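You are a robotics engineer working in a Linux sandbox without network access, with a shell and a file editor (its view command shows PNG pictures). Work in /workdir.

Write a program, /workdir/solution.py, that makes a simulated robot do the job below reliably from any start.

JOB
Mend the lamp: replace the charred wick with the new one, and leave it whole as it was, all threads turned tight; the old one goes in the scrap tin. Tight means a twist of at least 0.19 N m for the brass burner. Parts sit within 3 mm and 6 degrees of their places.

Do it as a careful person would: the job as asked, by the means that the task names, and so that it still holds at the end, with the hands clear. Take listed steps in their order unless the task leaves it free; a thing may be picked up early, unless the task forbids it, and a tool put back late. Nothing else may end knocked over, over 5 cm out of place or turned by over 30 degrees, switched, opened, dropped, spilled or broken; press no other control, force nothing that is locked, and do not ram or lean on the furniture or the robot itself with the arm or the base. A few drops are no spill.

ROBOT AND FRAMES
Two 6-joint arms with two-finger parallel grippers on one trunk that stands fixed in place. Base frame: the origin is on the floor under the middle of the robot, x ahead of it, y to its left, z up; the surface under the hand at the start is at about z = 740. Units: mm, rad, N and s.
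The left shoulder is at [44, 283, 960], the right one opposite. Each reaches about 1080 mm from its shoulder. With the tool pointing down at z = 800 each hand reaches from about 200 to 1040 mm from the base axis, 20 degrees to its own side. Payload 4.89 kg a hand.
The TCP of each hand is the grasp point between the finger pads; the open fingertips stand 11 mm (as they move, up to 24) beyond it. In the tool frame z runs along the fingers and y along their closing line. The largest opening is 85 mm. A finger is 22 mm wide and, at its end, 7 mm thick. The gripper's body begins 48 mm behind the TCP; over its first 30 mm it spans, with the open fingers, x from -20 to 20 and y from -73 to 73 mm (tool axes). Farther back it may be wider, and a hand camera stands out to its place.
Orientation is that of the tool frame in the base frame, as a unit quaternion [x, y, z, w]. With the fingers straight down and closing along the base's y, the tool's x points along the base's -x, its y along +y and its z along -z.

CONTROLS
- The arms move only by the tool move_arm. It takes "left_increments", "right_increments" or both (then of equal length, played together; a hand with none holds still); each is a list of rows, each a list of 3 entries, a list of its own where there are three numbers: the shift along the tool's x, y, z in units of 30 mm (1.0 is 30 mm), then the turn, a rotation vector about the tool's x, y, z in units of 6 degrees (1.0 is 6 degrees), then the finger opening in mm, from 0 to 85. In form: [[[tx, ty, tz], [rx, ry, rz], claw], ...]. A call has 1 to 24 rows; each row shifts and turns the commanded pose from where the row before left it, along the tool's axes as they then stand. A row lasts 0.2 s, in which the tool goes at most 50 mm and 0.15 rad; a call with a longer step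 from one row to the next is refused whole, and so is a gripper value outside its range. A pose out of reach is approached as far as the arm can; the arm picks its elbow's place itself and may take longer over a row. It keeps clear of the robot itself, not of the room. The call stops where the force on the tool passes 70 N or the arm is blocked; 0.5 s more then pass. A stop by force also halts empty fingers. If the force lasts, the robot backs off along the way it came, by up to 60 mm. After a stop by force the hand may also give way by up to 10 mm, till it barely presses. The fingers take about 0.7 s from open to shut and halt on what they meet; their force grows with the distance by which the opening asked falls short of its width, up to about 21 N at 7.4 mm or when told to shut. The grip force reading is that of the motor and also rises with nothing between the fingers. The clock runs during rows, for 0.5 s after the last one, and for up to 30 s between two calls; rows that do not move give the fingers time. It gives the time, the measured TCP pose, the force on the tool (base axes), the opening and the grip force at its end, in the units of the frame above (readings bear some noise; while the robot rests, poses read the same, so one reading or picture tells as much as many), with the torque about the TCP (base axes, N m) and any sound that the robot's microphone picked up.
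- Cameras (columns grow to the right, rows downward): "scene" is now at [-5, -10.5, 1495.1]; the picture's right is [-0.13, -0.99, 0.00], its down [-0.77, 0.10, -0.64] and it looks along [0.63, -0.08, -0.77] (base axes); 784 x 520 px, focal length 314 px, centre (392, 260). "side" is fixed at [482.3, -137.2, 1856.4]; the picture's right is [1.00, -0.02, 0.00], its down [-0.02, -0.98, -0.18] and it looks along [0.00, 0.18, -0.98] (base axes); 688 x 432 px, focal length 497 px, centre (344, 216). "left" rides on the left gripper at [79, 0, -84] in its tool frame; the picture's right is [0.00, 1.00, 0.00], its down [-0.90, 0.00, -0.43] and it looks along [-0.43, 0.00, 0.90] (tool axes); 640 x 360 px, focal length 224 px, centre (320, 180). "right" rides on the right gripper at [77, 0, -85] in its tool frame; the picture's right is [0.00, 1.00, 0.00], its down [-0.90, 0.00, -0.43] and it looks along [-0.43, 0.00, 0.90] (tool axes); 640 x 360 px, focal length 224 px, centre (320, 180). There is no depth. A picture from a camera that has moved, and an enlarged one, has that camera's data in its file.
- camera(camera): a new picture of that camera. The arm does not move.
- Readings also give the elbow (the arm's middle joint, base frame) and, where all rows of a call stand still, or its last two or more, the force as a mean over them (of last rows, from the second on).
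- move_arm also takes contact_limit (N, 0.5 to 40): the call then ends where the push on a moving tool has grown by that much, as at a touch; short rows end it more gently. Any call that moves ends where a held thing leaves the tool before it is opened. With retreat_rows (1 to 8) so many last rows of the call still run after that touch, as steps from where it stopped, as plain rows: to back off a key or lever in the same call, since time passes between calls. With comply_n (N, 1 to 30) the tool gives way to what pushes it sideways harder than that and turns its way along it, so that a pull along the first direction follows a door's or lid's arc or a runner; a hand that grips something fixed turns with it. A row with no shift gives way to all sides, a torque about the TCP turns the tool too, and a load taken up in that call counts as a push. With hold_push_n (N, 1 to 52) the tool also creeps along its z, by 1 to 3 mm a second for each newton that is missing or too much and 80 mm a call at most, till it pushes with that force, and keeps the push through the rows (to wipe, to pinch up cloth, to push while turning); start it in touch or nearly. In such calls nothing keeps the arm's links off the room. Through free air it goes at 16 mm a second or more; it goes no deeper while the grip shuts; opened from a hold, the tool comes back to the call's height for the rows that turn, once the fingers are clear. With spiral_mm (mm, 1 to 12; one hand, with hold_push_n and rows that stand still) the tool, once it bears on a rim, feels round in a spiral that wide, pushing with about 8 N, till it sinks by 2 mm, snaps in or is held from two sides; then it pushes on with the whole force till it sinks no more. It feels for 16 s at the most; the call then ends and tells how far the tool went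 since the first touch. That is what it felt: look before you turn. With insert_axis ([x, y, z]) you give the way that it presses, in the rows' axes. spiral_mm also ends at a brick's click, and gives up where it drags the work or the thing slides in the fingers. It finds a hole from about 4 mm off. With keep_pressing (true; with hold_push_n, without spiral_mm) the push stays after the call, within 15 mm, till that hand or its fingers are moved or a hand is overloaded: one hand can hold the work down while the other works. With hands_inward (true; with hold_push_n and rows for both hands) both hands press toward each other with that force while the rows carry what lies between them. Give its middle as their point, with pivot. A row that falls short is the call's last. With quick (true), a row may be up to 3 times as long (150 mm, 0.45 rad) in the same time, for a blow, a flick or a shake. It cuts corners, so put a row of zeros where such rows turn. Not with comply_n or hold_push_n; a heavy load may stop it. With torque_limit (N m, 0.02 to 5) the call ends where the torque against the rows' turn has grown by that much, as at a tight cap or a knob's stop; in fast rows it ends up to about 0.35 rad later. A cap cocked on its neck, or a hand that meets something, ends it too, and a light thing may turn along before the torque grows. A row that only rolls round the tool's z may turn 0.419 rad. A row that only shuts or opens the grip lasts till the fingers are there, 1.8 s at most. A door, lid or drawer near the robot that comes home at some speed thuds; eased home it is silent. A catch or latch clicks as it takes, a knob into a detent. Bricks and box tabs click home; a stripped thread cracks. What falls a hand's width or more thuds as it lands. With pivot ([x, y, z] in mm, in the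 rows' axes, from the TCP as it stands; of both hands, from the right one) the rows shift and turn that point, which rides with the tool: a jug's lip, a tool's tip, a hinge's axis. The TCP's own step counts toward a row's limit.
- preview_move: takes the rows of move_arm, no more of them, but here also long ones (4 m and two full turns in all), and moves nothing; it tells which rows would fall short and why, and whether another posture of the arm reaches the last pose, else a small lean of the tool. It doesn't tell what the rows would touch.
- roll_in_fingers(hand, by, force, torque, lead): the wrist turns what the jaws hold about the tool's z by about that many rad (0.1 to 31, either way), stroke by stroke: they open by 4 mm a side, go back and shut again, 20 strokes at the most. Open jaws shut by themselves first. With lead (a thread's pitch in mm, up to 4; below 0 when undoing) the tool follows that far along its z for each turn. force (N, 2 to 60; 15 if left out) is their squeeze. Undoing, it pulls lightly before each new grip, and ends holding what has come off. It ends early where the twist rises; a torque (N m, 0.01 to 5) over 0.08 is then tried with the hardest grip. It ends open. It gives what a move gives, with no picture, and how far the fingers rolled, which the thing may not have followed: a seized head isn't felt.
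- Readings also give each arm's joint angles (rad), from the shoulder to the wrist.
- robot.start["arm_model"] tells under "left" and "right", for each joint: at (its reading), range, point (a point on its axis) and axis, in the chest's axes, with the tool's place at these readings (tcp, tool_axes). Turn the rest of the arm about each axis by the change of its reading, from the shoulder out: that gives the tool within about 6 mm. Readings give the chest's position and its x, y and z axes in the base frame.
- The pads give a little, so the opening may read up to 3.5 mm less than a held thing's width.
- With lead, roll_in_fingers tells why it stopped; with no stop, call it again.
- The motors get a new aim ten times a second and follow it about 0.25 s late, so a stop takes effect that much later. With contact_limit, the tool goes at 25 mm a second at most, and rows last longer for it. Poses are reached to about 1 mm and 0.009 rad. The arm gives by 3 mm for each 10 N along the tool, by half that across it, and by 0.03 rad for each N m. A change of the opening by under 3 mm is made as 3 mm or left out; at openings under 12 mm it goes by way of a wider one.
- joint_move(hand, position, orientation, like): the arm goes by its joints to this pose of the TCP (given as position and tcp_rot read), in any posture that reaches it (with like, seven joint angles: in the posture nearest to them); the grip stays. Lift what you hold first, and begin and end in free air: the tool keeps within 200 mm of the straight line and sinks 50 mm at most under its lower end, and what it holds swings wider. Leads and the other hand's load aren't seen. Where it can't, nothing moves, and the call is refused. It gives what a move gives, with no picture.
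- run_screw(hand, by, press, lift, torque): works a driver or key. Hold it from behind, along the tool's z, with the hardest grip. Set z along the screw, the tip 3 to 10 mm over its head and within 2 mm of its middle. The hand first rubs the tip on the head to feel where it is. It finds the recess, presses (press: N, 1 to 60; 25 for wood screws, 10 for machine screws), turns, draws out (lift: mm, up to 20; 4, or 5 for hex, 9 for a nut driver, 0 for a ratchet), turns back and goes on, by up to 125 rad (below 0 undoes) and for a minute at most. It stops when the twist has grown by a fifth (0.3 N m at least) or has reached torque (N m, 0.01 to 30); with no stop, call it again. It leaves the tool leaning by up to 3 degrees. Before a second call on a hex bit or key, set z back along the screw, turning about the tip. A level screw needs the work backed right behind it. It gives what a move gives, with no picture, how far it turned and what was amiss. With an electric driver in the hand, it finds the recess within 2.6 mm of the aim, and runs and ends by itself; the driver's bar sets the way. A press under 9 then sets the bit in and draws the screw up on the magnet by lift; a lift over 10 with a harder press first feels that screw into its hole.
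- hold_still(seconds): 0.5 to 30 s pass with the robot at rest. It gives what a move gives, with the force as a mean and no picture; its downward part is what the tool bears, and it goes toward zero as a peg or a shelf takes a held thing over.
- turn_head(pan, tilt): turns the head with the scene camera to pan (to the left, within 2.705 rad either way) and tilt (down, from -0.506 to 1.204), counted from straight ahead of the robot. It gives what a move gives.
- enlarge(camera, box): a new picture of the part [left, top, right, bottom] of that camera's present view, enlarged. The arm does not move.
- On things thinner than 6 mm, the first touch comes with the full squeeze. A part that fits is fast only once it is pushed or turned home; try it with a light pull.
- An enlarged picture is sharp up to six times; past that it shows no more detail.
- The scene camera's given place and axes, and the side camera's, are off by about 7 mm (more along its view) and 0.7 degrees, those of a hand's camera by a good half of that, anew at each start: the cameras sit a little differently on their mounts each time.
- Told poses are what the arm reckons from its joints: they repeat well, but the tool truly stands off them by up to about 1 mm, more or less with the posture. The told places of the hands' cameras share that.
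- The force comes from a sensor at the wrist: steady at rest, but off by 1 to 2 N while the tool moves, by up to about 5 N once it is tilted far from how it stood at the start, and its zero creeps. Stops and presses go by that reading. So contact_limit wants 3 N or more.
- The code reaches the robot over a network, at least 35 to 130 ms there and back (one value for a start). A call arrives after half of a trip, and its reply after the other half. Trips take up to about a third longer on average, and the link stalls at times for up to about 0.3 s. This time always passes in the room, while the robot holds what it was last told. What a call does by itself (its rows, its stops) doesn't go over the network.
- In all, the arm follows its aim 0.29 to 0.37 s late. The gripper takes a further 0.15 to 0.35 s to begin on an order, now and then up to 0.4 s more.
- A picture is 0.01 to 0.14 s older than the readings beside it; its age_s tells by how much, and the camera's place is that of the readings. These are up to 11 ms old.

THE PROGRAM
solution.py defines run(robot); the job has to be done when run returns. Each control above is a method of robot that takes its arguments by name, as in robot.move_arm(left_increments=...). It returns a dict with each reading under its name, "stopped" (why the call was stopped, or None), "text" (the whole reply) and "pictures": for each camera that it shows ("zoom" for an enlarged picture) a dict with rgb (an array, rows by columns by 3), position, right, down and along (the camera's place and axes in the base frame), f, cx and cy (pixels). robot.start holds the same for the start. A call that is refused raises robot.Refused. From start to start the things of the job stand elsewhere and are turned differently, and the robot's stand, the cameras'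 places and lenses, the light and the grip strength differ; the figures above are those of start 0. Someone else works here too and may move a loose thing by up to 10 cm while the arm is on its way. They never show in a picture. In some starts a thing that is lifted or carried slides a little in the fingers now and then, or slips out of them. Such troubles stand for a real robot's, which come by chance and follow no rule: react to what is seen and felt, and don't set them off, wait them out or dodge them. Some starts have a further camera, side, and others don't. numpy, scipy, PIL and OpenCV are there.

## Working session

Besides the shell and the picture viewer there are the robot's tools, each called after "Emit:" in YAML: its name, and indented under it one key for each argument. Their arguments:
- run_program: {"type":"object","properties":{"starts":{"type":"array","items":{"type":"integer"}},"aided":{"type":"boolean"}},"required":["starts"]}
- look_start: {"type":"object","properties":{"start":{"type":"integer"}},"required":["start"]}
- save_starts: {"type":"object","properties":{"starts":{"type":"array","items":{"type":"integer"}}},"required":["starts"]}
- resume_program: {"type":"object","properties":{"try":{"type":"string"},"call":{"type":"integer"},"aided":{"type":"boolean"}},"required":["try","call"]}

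Start 0 reads:
time: 0.0
left_position: [581.6, 223.0, 1125.7]
left_tcp_rot: [0.0, 1.0, 0.0, 0.0]
left_ft_force: [0.0, 0.0, 0.0]
left_ft_torque: [0.0, 0.0, 0.0]
left_gripper_width: 85.2
left_grip_force: 0.1
left_joint angles: [0.119, 0.117, 0.0, 1.491, 1.607, 1.571, 0.119]
left_elbow: [108.1, 407.1, 1382.0]
right_position: [631.5, -306.2, 1068.6]
right_tcp_rot: [0.0, 1.0, 0.0, 0.0]
right_ft_force: [0.0, 0.0, 0.0]
right_ft_torque: [0.0, 0.0, 0.0]
right_gripper_width: 85.2
right_grip_force: 0.1
right_joint angles: [-0.035, 0.192, 0.0, 1.55, 1.742, 1.571, -0.035]
right_elbow: [141.0, -416.1, 1377.1]
chest position: [0.1, -0.0, 960.1]
chest axes: [[1.0, 0.0, 0.0], [0.0, 1.0, 0.0], [0.0, 0.0, 1.0]]
head pan, tilt: [-0.129, 0.881]
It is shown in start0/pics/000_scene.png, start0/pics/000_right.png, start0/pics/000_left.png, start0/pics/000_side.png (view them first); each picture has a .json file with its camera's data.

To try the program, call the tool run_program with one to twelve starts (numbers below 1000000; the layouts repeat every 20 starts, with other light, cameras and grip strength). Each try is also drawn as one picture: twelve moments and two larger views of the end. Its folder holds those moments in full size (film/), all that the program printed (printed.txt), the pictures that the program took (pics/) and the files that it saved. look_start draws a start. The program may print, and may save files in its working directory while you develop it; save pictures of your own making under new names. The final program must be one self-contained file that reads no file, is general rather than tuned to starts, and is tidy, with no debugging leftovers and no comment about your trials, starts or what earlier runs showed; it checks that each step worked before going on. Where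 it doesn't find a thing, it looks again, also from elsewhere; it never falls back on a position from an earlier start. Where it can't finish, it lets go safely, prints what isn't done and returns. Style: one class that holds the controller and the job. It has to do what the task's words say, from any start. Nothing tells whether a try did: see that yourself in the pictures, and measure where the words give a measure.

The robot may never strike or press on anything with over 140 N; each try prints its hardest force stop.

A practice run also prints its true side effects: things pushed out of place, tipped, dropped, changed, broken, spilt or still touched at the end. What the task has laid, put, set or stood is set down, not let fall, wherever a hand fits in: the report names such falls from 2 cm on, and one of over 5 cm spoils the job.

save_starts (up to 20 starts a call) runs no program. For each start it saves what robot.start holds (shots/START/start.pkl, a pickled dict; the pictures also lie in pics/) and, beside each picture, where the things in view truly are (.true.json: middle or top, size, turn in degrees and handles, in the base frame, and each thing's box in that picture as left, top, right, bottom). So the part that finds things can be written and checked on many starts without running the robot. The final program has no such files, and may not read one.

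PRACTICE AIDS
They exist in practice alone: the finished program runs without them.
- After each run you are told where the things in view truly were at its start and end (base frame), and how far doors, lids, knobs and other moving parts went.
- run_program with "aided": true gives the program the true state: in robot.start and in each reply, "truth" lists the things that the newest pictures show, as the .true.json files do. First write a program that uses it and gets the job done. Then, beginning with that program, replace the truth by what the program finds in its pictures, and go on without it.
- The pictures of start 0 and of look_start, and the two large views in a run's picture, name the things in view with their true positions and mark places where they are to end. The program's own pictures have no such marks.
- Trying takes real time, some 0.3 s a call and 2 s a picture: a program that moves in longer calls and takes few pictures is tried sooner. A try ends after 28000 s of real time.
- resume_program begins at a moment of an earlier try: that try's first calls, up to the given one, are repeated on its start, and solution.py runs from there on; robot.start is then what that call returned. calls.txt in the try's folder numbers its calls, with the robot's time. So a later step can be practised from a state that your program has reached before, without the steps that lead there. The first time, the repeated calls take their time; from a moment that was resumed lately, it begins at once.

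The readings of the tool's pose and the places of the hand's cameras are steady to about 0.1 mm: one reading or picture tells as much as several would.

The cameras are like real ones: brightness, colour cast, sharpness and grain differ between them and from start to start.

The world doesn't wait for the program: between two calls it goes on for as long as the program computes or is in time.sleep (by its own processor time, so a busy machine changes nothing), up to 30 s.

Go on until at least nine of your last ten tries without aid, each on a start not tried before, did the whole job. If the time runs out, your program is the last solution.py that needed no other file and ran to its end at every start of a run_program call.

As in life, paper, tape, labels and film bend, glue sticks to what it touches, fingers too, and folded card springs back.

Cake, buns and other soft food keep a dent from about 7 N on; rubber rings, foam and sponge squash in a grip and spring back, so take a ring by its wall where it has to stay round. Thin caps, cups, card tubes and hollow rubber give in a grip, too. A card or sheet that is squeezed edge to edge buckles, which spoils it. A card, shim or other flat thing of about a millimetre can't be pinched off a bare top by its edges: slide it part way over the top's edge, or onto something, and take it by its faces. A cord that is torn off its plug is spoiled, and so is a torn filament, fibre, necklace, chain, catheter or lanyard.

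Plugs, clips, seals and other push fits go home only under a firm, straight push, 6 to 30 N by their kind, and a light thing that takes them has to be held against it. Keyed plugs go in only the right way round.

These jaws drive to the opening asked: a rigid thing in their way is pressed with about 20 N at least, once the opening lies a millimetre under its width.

```bash
cd /workdir && ls -laR . | head -50 && cat start0/pics/*.json && nproc && free -g
```

```text
.:
total 16
drwxr-xr-x  4 agent agent 4096 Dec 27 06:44 .
drwxr-xr-x 22 root  root  4096 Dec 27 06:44 ..
drwxr-xr-x  2 agent agent 4096 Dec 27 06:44 pics
drwxr-xr-x  3 agent agent 4096 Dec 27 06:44 start0

./pics:
total 8
drwxr-xr-x 2 agent agent 4096 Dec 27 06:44 .
drwxr-xr-x 4 agent agent 4096 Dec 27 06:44 ..

./start0:
total 12
drwxr-xr-x 3 agent agent 4096 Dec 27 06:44 .
drwxr-xr-x 4 agent agent 4096 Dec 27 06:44 ..
drwxr-xr-x 2 agent agent 4096 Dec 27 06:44 pics

./start0/pics:
total 1664
drwxr-xr-x 2 agent agent   4096 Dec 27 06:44 .
drwxr-xr-x 3 agent agent   4096 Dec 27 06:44 ..
-rw-r--r-- 1 agent agent    193 Jan  1  1970 000_left.json
-rw-r--r-- 1 agent agent 327433 Jan  1  1970 000_left.png
-rw-r--r-- 1 agent agent    196 Jan  1  1970 000_right.json
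-rw-r--r-- 1 agent agent 363563 Jan  1  1970 000_right.png
-rw-r--r-- 1 agent agent    196 Jan  1  1970 000_scene.json
-rw-r--r-- 1 agent agent 586884 Jan  1  1970 000_scene.png
-rw-r--r-- 1 agent agent    196 Jan  1  1970 000_side.json
-rw-r--r-- 1 agent agent 393958 Jan  1  1970 000_side.png
{"position": [502.7, 223.7, 1209.1], "right": [-0.0015, 1.0, -0.0008], "down": [0.902, 0.0017, 0.4317], "along": [0.4317, -0.0001, -0.902], "f": 224.1, "cx": 320.0, "cy": 180.0, "age_s": 0.128}{"position": [555.9, -305.3, 1152.7], "right": [-0.0009, 1.0, -0.0008], "down": [0.9022, 0.0012, 0.4314], "along": [0.4314, -0.0004, -0.9022], "f": 224.1, "cx": 320.0, "cy": 180.0, "age_s": 0.126}{"position": [-5.0, -10.5, 1495.1], "right": [-0.1282, -0.9918, 0.0], "down": [-0.7655, 0.0989, -0.6358], "along": [0.6305, -0.0815, -0.7719], "f": 314.3, "cx": 392.0, "cy": 260.0, "age_s": 0.141}{"position": [482.3, -137.2, 1856.4], "right": [0.9997, -0.0236, 0.0], "down": [-0.0232, -0.9835, -0.1793], "along": [0.0042, 0.1792, -0.9838], "f": 497.0, "cx": 344.0, "cy": 216.0, "age_s": 0.11}2
               total        used        free      shared  buff/cache   available
Mem:               3           0           3           0           0           3
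Swap:              0           0           0
```

View /workdir/start0/pics/000_scene.png

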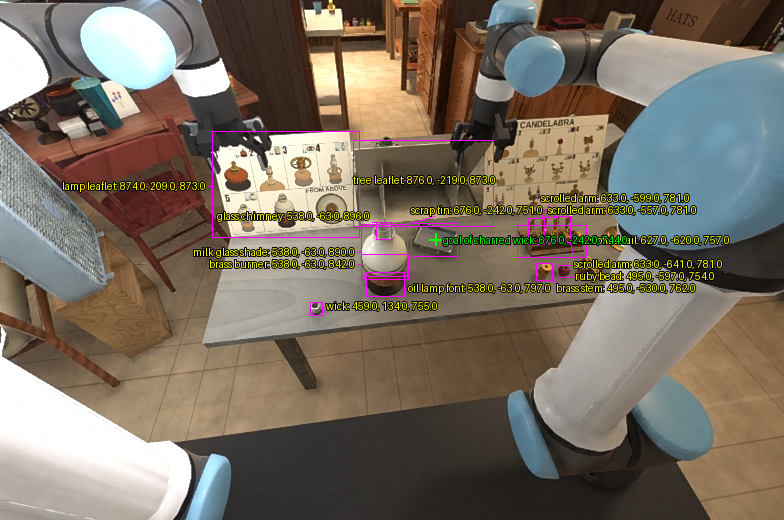

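View /workdir/start0/pics/000_right.png

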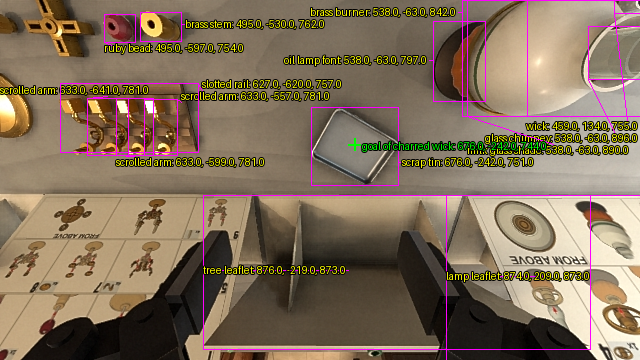

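View /workdir/start0/pics/000_left.png

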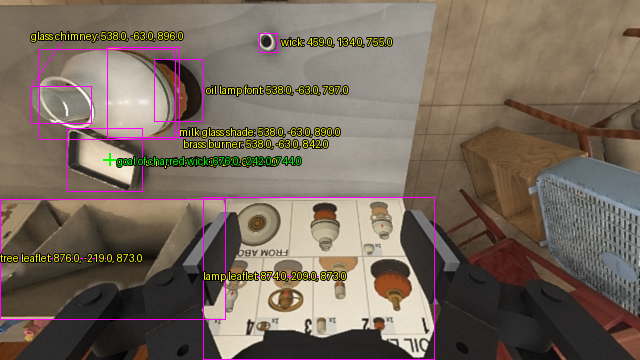

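View /workdir/start0/pics/000_side.png

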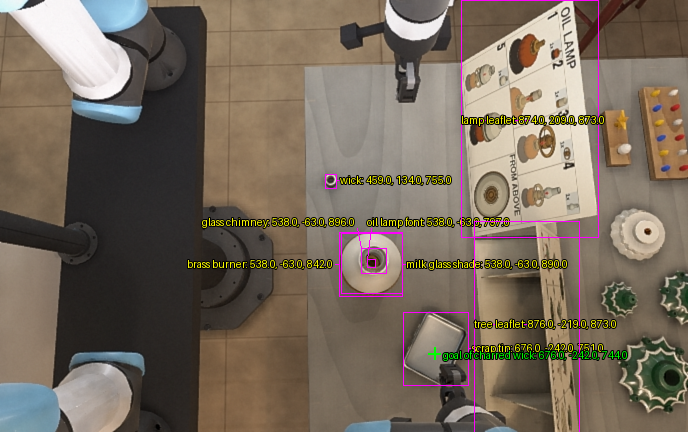

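Emit:
save_starts:
  starts: [0,1,2,3,4,5,6,7,8,9,10,11,12,13,14,15,16,17,18,19]

```text
shots/0: start.pkl, pics/000_scene.true.json, pics/000_right.true.json, pics/000_left.true.json, pics/000_side.true.json
shots/1: start.pkl, pics/000_scene.true.json, pics/000_right.true.json, pics/000_left.true.json, pics/000_side.true.json
shots/2: start.pkl, pics/000_scene.true.json, pics/000_right.true.json, pics/000_left.true.json, pics/000_side.true.json
shots/3: start.pkl, pics/000_scene.true.json, pics/000_right.true.json, pics/000_left.true.json, pics/000_side.true.json
shots/4: start.pkl, pics/000_scene.true.json, pics/000_right.true.json, pics/000_left.true.json, pics/000_side.true.json
shots/5: start.pkl, pics/000_scene.true.json, pics/000_right.true.json, pics/000_left.true.json, pics/000_side.true.json
shots/6: start.pkl, pics/000_scene.true.json, pics/000_right.true.json, pics/000_left.true.json, pics/000_side.true.json
shots/7: start.pkl, pics/000_scene.true.json, pics/000_right.true.json, pics/000_left.true.json, pics/000_side.true.json
shots/8: start.pkl, pics/000_scene.true.json, pics/000_right.true.json, pics/000_left.true.json, pics/000_side.true.json
shots/9: start.pkl, pics/000_scene.true.json, pics/000_right.true.json, pics/000_left.true.json, pics/000_side.true.json
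shots/10: start.pkl, pics/000_scene.true.json, pics/000_right.true.json, pics/000_left.true.json, pics/000_side.true.json
shots/11: start.pkl, pics/000_scene.true.json, pics/000_right.true.json, pics/000_left.true.json, pics/000_side.true.json
shots/12: start.pkl, pics/000_scene.true.json, pics/000_right.true.json, pics/000_left.true.json, pics/000_side.true.json
shots/13: start.pkl, pics/000_scene.true.json, pics/000_right.true.json, pics/000_left.true.json, pics/000_side.true.json
shots/14: start.pkl, pics/000_scene.true.json, pics/000_right.true.json, pics/000_left.true.json, pics/000_side.true.json
shots/15: start.pkl, pics/000_scene.true.json, pics/000_right.true.json, pics/000_left.true.json, pics/000_side.true.json
shots/16: start.pkl, pics/000_scene.true.json, pics/000_right.true.json, pics/000_left.true.json, pics/000_side.true.json
shots/17: start.pkl, pics/000_scene.true.json, pics/000_right.true.json, pics/000_left.true.json, pics/000_side.true.json
shots/18: start.pkl, pics/000_scene.true.json, pics/000_right.true.json, pics/000_left.true.json, pics/000_side.true.json
shots/19: start.pkl, pics/000_scene.true.json, pics/000_right.true.json, pics/000_left.true.json, pics/000_side.true.json
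```

```bash
cd /workdir && ls shots/0 shots/0/pics && for f in shots/0/pics/*.true.json; do echo $f; cat $f; echo; done; python3 -c "
import pickle
s=pickle.load(open('shots/0/start.pkl','rb'))
for k,v in s.items():
    if k=='pictures':
        for c,p in v.items(): print(c,{a:(b if a!='rgb' else b.shape) for a,b in p.items()})
    else: print(k,repr(v))
"; python3 --version; pip list 2>/dev/null
```

```text
shots/0:
pics
start.pkl

shots/0/pics:
000_left.json
000_left.png
000_left.true.json
000_right.json
000_right.png
000_right.true.json
000_scene.json
000_scene.png
000_scene.true.json
000_side.json
000_side.png
000_side.true.json
shots/0/pics/000_left.true.json
{"time_s": 0.0, "things": [{"name": "oil lamp font", "centre": [538.0, -63.0, 797.0], "size": [112.0, 112.0, 115.0], "yaw": -9.0, "tilt": 0, "foot_top_z": [740.0, 855.0], "box": [154, 59, 202, 121]}, {"name": "wick", "centre": [459.0, 134.0, 755.0], "size": [26.0, 26.0, 30.0], "yaw": -170.0, "tilt": 0, "foot_top_z": [740.0, 770.0], "box": [259, 33, 277, 52]}, {"name": "glass chimney", "centre": [538.0, -63.0, 896.0], "size": [60.0, 60.0, 130.0], "yaw": -9.0, "tilt": 0, "foot_top_z": [831.0, 961.0], "box": [31, 86, 91, 123]}, {"name": "milk glass shade", "centre": [538.0, -63.0, 890.0], "size": [120.0, 120.0, 105.0], "yaw": -9.0, "tilt": 0, "foot_top_z": [838.0, 943.0], "box": [39, 49, 175, 139]}, {"name": "brass burner", "centre": [538.0, -63.0, 842.0], "size": [131.0, 131.0, 49.0], "yaw": -9.0, "tilt": 0, "foot_top_z": [818.0, 867.0], "box": [107, 47, 179, 137]}, {"name": "scrap tin", "top": [676.0, -242.0, 744.0], "size": [120.0, 90.0], "yaw": -119.0}, {"name": "scrap tin", "centre": [676.0, -242.0, 751.0], "size": [130.0, 100.0, 22.0], "yaw": -119.0, "tilt": 0, "foot_top_z": [740.0, 762.0], "box": [67, 128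, 142, 191]}, {"name": "tree leaflet", "centre": [876.0, -219.0, 873.0], "size": [420.0, 193.0, 265.0], "yaw": 90.0, "tilt": 0, "foot_top_z": [740.0, 1005.0], "box": [0, 199, 225, 319]}, {"name": "scrolled arm", "centre": [633.0, -557.0, 781.0], "size": [85.0, 19.0, 61.0], "yaw": 0.0, "tilt": 0, "foot_top_z": [751.0, 812.0]}, {"name": "brass stem", "centre": [495.0, -530.0, 762.0], "size": [30.0, 30.0, 45.0], "yaw": -90.0, "tilt": 0, "foot_top_z": [740.0, 785.0]}, {"name": "scrolled arm", "centre": [633.0, -599.0, 781.0], "size": [85.0, 19.0, 61.0], "yaw": 0.0, "tilt": 0, "foot_top_z": [751.0, 812.0]}, {"name": "lamp leaflet", "centre": [874.0, 209.0, 873.0], "size": [420.0, 193.0, 265.0], "yaw": -90.0, "tilt": 0, "foot_top_z": [740.0, 1005.0], "box": [203, 197, 434, 359]}, {"name": "scrolled arm", "centre": [633.0, -641.0, 781.0], "size": [85.0, 19.0, 61.0], "yaw": 0.0, "tilt": 0, "foot_top_z": [751.0, 812.0]}, {"name": "slotted rail", "centre": [627.0, -620.0, 757.0], "size": [176.0, 115.0, 34.0], "yaw": -90.0, "tilt": 0, "foot_top_z": [740.0, 774.0]}, {"name": "ruby bead", "centre": [495.0, -597.0, 754.0], "size": [35.0, 35.0, 28.0], "yaw": -90.0, "tilt": 0, "foot_top_z": [740.0, 768.0]}]}
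shots/0/pics/000_right.true.json
{"time_s": 0.0, "things": [{"name": "oil lamp font", "centre": [538.0, -63.0, 797.0], "size": [112.0, 112.0, 115.0], "yaw": -9.0, "tilt": 0, "foot_top_z": [740.0, 855.0], "box": [433, 21, 485, 101]}, {"name": "wick", "centre": [459.0, 134.0, 755.0], "size": [26.0, 26.0, 30.0], "yaw": -170.0, "tilt": 0, "foot_top_z": [740.0, 770.0], "box": [614, 0, 640, 13]}, {"name": "glass chimney", "centre": [538.0, -63.0, 896.0], "size": [60.0, 60.0, 130.0], "yaw": -9.0, "tilt": 0, "foot_top_z": [831.0, 961.0], "box": [588, 26, 640, 79]}, {"name": "milk glass shade", "centre": [538.0, -63.0, 890.0], "size": [120.0, 120.0, 105.0], "yaw": -9.0, "tilt": 0, "foot_top_z": [838.0, 943.0], "box": [467, 0, 640, 116]}, {"name": "brass burner", "centre": [538.0, -63.0, 842.0], "size": [131.0, 131.0, 49.0], "yaw": -9.0, "tilt": 0, "foot_top_z": [818.0, 867.0], "box": [462, 0, 527, 116]}, {"name": "scrap tin", "top": [676.0, -242.0, 744.0], "size": [120.0, 90.0], "yaw": -119.0}, {"name": "scrap tin", "centre": [676.0, -242.0, 751.0], "size": [130.0, 100.0, 22.0], "yaw": -119.0, "tilt": 0, "foot_top_z": [740.0, 762.0], "box": [311, 107, 398, 185]}, {"name": "tree leaflet", "centre": [876.0, -219.0, 873.0], "size": [420.0, 193.0, 265.0], "yaw": 90.0, "tilt": 0, "foot_top_z": [740.0, 1005.0], "box": [203, 195, 590, 349]}, {"name": "scrolled arm", "centre": [633.0, -557.0, 781.0], "size": [85.0, 19.0, 61.0], "yaw": 0.0, "tilt": 0, "foot_top_z": [751.0, 812.0], "box": [144, 99, 177, 155]}, {"name": "brass stem", "centre": [495.0, -530.0, 762.0], "size": [30.0, 30.0, 45.0], "yaw": -90.0, "tilt": 0, "foot_top_z": [740.0, 785.0], "box": [140, 12, 181, 41]}, {"name": "scrolled arm", "centre": [633.0, -599.0, 781.0], "size": [85.0, 19.0, 61.0], "yaw": 0.0, "tilt": 0, "foot_top_z":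 [751.0, 812.0], "box": [116, 98, 153, 155]}, {"name": "lamp leaflet", "centre": [874.0, 209.0, 873.0], "size": [420.0, 193.0, 265.0], "yaw": -90.0, "tilt": 0, "foot_top_z": [740.0, 1005.0], "box": [446, 195, 640, 360]}, {"name": "scrolled arm", "centre": [633.0, -641.0, 781.0], "size": [85.0, 19.0, 61.0], "yaw": 0.0, "tilt": 0, "foot_top_z": [751.0, 812.0], "box": [87, 98, 128, 155]}, {"name": "slotted rail", "centre": [627.0, -620.0, 757.0], "size": [176.0, 115.0, 34.0], "yaw": -90.0, "tilt": 0, "foot_top_z": [740.0, 774.0], "box": [60, 83, 198, 152]}, {"name": "ruby bead", "centre": [495.0, -597.0, 754.0], "size": [35.0, 35.0, 28.0], "yaw": -90.0, "tilt": 0, "foot_top_z": [740.0, 768.0], "box": [104, 14, 135, 42]}]}
shots/0/pics/000_scene.true.json
{"time_s": 0.0, "things": [{"name": "oil lamp font", "centre": [538.0, -63.0, 797.0], "size": [112.0, 112.0, 115.0], "yaw": -9.0, "tilt": 0, "foot_top_z": [740.0, 855.0], "box": [366, 272, 404, 296]}, {"name": "wick", "centre": [459.0, 134.0, 755.0], "size": [26.0, 26.0, 30.0], "yaw": -170.0, "tilt": 0, "foot_top_z": [740.0, 770.0], "box": [310, 302, 322, 315]}, {"name": "glass chimney", "centre": [538.0, -63.0, 896.0], "size": [60.0, 60.0, 130.0], "yaw": -9.0, "tilt": 0, "foot_top_z": [831.0, 961.0], "box": [376, 222, 391, 239]}, {"name": "milk glass shade", "centre": [538.0, -63.0, 890.0], "size": [120.0, 120.0, 105.0], "yaw": -9.0, "tilt": 0, "foot_top_z": [838.0, 943.0], "box": [361, 224, 407, 276]}, {"name": "brass burner", "centre": [538.0, -63.0, 842.0], "size": [131.0, 131.0, 49.0], "yaw": -9.0, "tilt": 0, "foot_top_z": [818.0, 867.0], "box": [361, 254, 408, 279]}, {"name": "scrap tin", "top": [676.0, -242.0, 744.0], "size": [120.0, 90.0], "yaw": -119.0}, {"name": "scrap tin", "centre": [676.0, -242.0, 751.0], "size":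 [130.0, 100.0, 22.0], "yaw": -119.0, "tilt": 0, "foot_top_z": [740.0, 762.0], "box": [411, 223, 457, 256]}, {"name": "tree leaflet", "centre": [876.0, -219.0, 873.0], "size": [420.0, 193.0, 265.0], "yaw": 90.0, "tilt": 0, "foot_top_z": [740.0, 1005.0], "box": [353, 140, 493, 226]}, {"name": "scrolled arm", "centre": [633.0, -557.0, 781.0], "size": [85.0, 19.0, 61.0], "yaw": 0.0, "tilt": 0, "foot_top_z": [751.0, 812.0], "box": [528, 218, 544, 244]}, {"name": "brass stem", "centre": [495.0, -530.0, 762.0], "size": [30.0, 30.0, 45.0], "yaw": -90.0, "tilt": 0, "foot_top_z": [740.0, 785.0], "box": [536, 263, 552, 280]}, {"name": "scrolled arm", "centre": [633.0, -599.0, 781.0], "size": [85.0, 19.0, 61.0], "yaw": 0.0, "tilt": 0, "foot_top_z": [751.0, 812.0], "box": [541, 217, 557, 243]}, {"name": "lamp leaflet", "centre": [874.0, 209.0, 873.0], "size": [420.0, 193.0, 265.0], "yaw": -90.0, "tilt": 0, "foot_top_z": [740.0, 1005.0], "box": [212, 131, 359, 237]}, {"name": "scrolled arm", "centre": [633.0, -641.0, 781.0], "size": [85.0, 19.0, 61.0], "yaw": 0.0, "tilt": 0, "foot_top_z": [751.0, 812.0], "box": [553, 216, 570, 242]}, {"name": "slotted rail", "centre": [627.0, -620.0, 757.0], "size": [176.0, 115.0, 34.0], "yaw": -90.0, "tilt": 0, "foot_top_z": [740.0, 774.0], "box": [517, 225, 586, 257]}, {"name": "ruby bead", "centre": [495.0, -597.0, 754.0], "size": [35.0, 35.0, 28.0], "yaw": -90.0, "tilt": 0, "foot_top_z": [740.0, 768.0], "box": [557, 265, 571, 277]}]}
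shots/0/pics/000_side.true.json
{"time_s": 0.0, "things": [{"name": "oil lamp font", "centre": [538.0, -63.0, 797.0], "size": [112.0, 112.0, 115.0], "yaw": -9.0, "tilt": 0, "foot_top_z": [740.0, 855.0], "box": [367, 259, 375, 267]}, {"name": "wick", "centre": [459.0, 134.0, 755.0], "size": [26.0, 26.0, 30.0], "yaw": -170.0, "tilt": 0, "foot_top_z": [740.0, 770.0], "box": [325, 174, 336, 188]}, {"name": "glass chimney", "centre": [538.0, -63.0, 896.0], "size": [60.0, 60.0, 130.0], "yaw": -9.0, "tilt": 0, "foot_top_z": [831.0, 961.0], "box": [361, 248, 386, 273]}, {"name": "milk glass shade", "centre": [538.0, -63.0, 890.0], "size": [120.0, 120.0, 105.0], "yaw": -9.0, "tilt": 0, "foot_top_z": [838.0, 943.0], "box": [341, 233, 402, 293]}, {"name": "brass burner", "centre": [538.0, -63.0, 842.0], "size": [131.0, 131.0, 49.0], "yaw": -9.0, "tilt": 0, "foot_top_z": [818.0, 867.0], "box": [339, 232, 402, 296]}, {"name": "scrap tin", "top": [676.0, -242.0, 744.0], "size": [120.0, 90.0], "yaw": -119.0}, {"name": "scrap tin", "centre": [676.0, -242.0, 751.0], "size": [130.0, 100.0, 22.0], "yaw": -119.0, "tilt": 0, "foot_top_z": [740.0, 762.0], "box": [403, 312, 468, 385]}, {"name": "tree leaflet", "centre": [876.0, -219.0, 873.0], "size": [420.0, 193.0, 265.0], "yaw": 90.0, "tilt": 0, "foot_top_z": [740.0, 1005.0], "box": [474, 221, 579, 432]}, {"name": "scrolled arm", "centre": [633.0, -557.0, 781.0], "size": [85.0, 19.0, 61.0], "yaw": 0.0, "tilt": 0, "foot_top_z": [751.0, 812.0]}, {"name": "brass stem", "centre": [495.0, -530.0, 762.0], "size": [30.0, 30.0, 45.0], "yaw": -90.0, "tilt": 0, "foot_top_z": [740.0, 785.0]}, {"name": "scrolled arm", "centre": [633.0, -599.0, 781.0], "size": [85.0, 19.0, 61.0], "yaw": 0.0, "tilt": 0, "foot_top_z": [751.0, 812.0]}, {"name": "lamp leaflet",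 "centre": [874.0, 209.0, 873.0], "size": [420.0, 193.0, 265.0], "yaw": -90.0, "tilt": 0, "foot_top_z": [740.0, 1005.0], "box": [461, 0, 598, 237]}, {"name": "scrolled arm", "centre": [633.0, -641.0, 781.0], "size": [85.0, 19.0, 61.0], "yaw": 0.0, "tilt": 0, "foot_top_z": [751.0, 812.0]}, {"name": "slotted rail", "centre": [627.0, -620.0, 757.0], "size": [176.0, 115.0, 34.0], "yaw": -90.0, "tilt": 0, "foot_top_z": [740.0, 774.0]}, {"name": "ruby bead", "centre": [495.0, -597.0, 754.0], "size": [35.0, 35.0, 28.0], "yaw": -90.0, "tilt": 0, "foot_top_z": [740.0, 768.0]}]}
stopped None
text 'time: 0.0\nleft_position: [581.6, 223.0, 1125.7]\nleft_tcp_rot: [0.0, 1.0, 0.0, 0.0]\nleft_ft_force: [0.0, 0.0, 0.0]\nleft_ft_torque: [0.0, 0.0, 0.0]\nleft_gripper_width: 85.2\nleft_grip_force: 0.1\nleft_joint angles: [0.119, 0.117, 0.0, 1.491, 1.607, 1.571, 0.119]\nleft_elbow: [108.1, 407.1, 1382.0]\nright_position: [631.5, -306.2, 1068.6]\nright_tcp_rot: [0.0, 1.0, 0.0, 0.0]\nright_ft_force: [0.0, 0.0, 0.0]\nright_ft_torque: [0.0, 0.0, 0.0]\nright_gripper_width: 85.2\nright_grip_force: 0.1\nright_joint angles: [-0.035, 0.192, 0.0, 1.55, 1.742, 1.571, -0.035]\nright_elbow: [141.0, -416.1, 1377.1]\nchest position: [0.1, -0.0, 960.1]\nchest axes: [[1.0, 0.0, 0.0], [0.0, 1.0, 0.0], [0.0, 0.0, 1.0]]\nhead pan, tilt: [-0.129, 0.881]'
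time 0.0
left_position [581.6, 223.0, 1125.7]
left_tcp_rot [0.0, 1.0, 0.0, 0.0]
left_ft_force [0.0, 0.0, 0.0]
left_ft_torque [0.0, 0.0, 0.0]
left_gripper_width 85.2
left_grip_force 0.1
left_joint angles [0.119, 0.117, 0.0, 1.491, 1.607, 1.571, 0.119]
left_elbow [108.1, 407.1, 1382.0]
right_position [631.5, -306.2, 1068.6]
right_tcp_rot [0.0, 1.0, 0.0, 0.0]
right_ft_force [0.0, 0.0, 0.0]
right_ft_torque [0.0, 0.0, 0.0]
right_gripper_width 85.2
right_grip_force 0.1
right_joint angles [-0.035, 0.192, 0.0, 1.55, 1.742, 1.571, -0.035]
right_elbow [141.0, -416.1, 1377.1]
chest position [0.1, -0.0, 960.1]
chest axes [[1.0, 0.0, 0.0], [0.0, 1.0, 0.0], [0.0, 0.0, 1.0]]
head pan, tilt [-0.129, 0.881]
scene {'position': array([  -5. ,  -10.5, 1495.1]), 'right': array([-0.1282, -0.9918,  0.    ]), 'down': array([-0.7655,  0.0989, -0.6358]), 'along': array([ 0.6305, -0.0815, -0.7719]), 'f': 314.3, 'cx': 392.0, 'cy': 260.0, 'age_s': 0.141, 'rgb': (520, 784, 3)}
right {'position': array([ 555.9, -305.3, 1152.7]), 'right': array([-9.e-04,  1.e+00, -8.e-04]), 'down': array([0.9022, 0.0012, 0.4314]), 'along': array([ 4.314e-01, -4.000e-04, -9.022e-01]), 'f': 224.1, 'cx': 320.0, 'cy': 180.0, 'age_s': 0.126, 'rgb': (360, 640, 3)}
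left {'position': array([ 502.7,  223.7, 1209.1]), 'right': array([-1.5e-03,  1.0e+00, -8.0e-04]), 'down': array([0.902 , 0.0017, 0.4317]), 'along': array([ 4.317e-01, -1.000e-04, -9.020e-01]), 'f': 224.1, 'cx': 320.0, 'cy': 180.0, 'age_s': 0.128, 'rgb': (360, 640, 3)}
side {'position': array([ 482.3, -137.2, 1856.4]), 'right': array([ 0.9997, -0.0236,  0.    ]), 'down': array([-0.0232, -0.9835, -0.1793]), 'along': array([ 0.0042,  0.1792, -0.9838]), 'f': 497.0, 'cx': 344.0, 'cy': 216.0, 'age_s': 0.11, 'rgb': (432, 688, 3)}
arm_model {'left': {'at': [0.11816, 0.11676, 0.0, 1.49051, 1.6071, 1.5708, 0.11851], 'range': [[-2.96706, 2.96706], [-1.65806, 1.95477], [0.0, 0.0], [0.03491, 2.86234], [-1.15192, 4.76475], [-2.96706, 2.96706], [-3.05433, 3.05433]], 'point': [[60.0, 420.0, 0.0], [43.7, 283.0, 0.0], [43.7, 283.0, 0.0], [108.3, 407.2, 422.1], [497.3, 361.0, 407.8], [482.4, 234.9, 407.8], [581.7, 223.1, 307.8]], 'axis': [[0.0, 0.0, -1.0], [0.1179, 0.993, 0.0], [0.0, 0.0, 0.0], [0.1179, 0.993, 0.0], [-0.1179, -0.993, 0.0], [0.993, -0.1179, -0.0001], [0.0001, 0.0, 1.0]], 'slides': [False, False, False, False, False, False, False], 'tcp': [581.6, 223.1, 165.7], 'tool_axes': [[-1.0, -0.0004, 0.0001], [-0.0004, 1.0, 0.0], [-0.0001, 0.0, -1.0]]}, 'right': {'at': [-0.03543, 0.19146, 0.0, 1.54985, 1.74097, 1.57097, -0.03543], 'range': [[-2.96706, 2.96706], [-1.65806, 1.95477], [0.0, 0.0], [0.03491, 2.86234], [-1.15192, 4.76475], [-2.96706, 2.96706], [-3.05433, 3.05433]], 'point': [[60.0, -420.0, 0.0], [64.9, -282.1, 0.0], [64.9, -282.1, 0.0], [141.1, -415.9, 417.2], [527.2, -429.6, 350.7], [531.7, -302.7, 350.7], [631.6, -306.2, 250.7]], 'axis': [[0.0, 0.0, 1.0], [0.0355, 0.9994, 0.0], [0.0, 0.0, 0.0], [0.0355, 0.9994, 0.0], [-0.0355, -0.9994, 0.0], [-0.9994, 0.0355, 0.0003], [-0.0003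, -0.0002, -1.0]], 'slides': [False, False, False, False, False, False, False], 'tcp': [631.5, -306.3, 108.6], 'tool_axes': [[-1.0, 0.0, 0.0003], [0.0, 1.0, -0.0002], [-0.0003, -0.0002, -1.0]]}}
Python 3.13.15
```

```bash
cd /workdir && python3 -c "
import pickle,json,glob
for i in range(20):
    s=pickle.load(open(f'shots/{i}/start.pkl','rb'))
    th={}
    for f in glob.glob(f'shots/{i}/pics/*.true.json'):
        for t in json.load(open(f))['things']:
            if 'centre' in t: th[(t['name'],tuple(t['centre']))]=t
    print('---',i,list(s['pictures']),s['left_position'],s['right_position'],s['chest position'],s['head pan, tilt'], s['left_tcp_rot'])
    for k,t in sorted(th.items()):
        print('   ',t['name'],t['centre'],t['size'],t['yaw'],t['foot_top_z'])
"
```

```text
--- 0 ['scene', 'right', 'left', 'side'] [581.6, 223.0, 1125.7] [631.5, -306.2, 1068.6] [0.1, -0.0, 960.1] [-0.129, 0.881] [0.0, 1.0, 0.0, 0.0]
    brass burner [538.0, -63.0, 842.0] [131.0, 131.0, 49.0] -9.0 [818.0, 867.0]
    brass stem [495.0, -530.0, 762.0] [30.0, 30.0, 45.0] -90.0 [740.0, 785.0]
    glass chimney [538.0, -63.0, 896.0] [60.0, 60.0, 130.0] -9.0 [831.0, 961.0]
    lamp leaflet [874.0, 209.0, 873.0] [420.0, 193.0, 265.0] -90.0 [740.0, 1005.0]
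    milk glass shade [538.0, -63.0, 890.0] [120.0, 120.0, 105.0] -9.0 [838.0, 943.0]
    oil lamp font [538.0, -63.0, 797.0] [112.0, 112.0, 115.0] -9.0 [740.0, 855.0]
    ruby bead [495.0, -597.0, 754.0] [35.0, 35.0, 28.0] -90.0 [740.0, 768.0]
    scrap tin [676.0, -242.0, 751.0] [130.0, 100.0, 22.0] -119.0 [740.0, 762.0]
    scrolled arm [633.0, -641.0, 781.0] [85.0, 19.0, 61.0] 0.0 [751.0, 812.0]
    scrolled arm [633.0, -599.0, 781.0] [85.0, 19.0, 61.0] 0.0 [751.0, 812.0]
    scrolled arm [633.0, -557.0, 781.0] [85.0, 19.0, 61.0] 0.0 [751.0, 812.0]
    slotted rail [627.0, -620.0, 757.0] [176.0, 115.0, 34.0] -90.0 [740.0, 774.0]
    tree leaflet [876.0, -219.0, 873.0] [420.0, 193.0, 265.0] 90.0 [740.0, 1005.0]
    wick [459.0, 134.0, 755.0] [26.0, 26.0, 30.0] -170.0 [740.0, 770.0]Traceback (most recent call last):
  File "<string>", line 9, in <module>
    print('---',i,list(s['pictures']),s['left_position'],s['right_position'],s['chest position'],s['head pan, tilt'], s['left_tcp_rot'])
                                                                                                 ~^^^^^^^^^^^^^^^^^^
KeyError: 'head pan, tilt'
```

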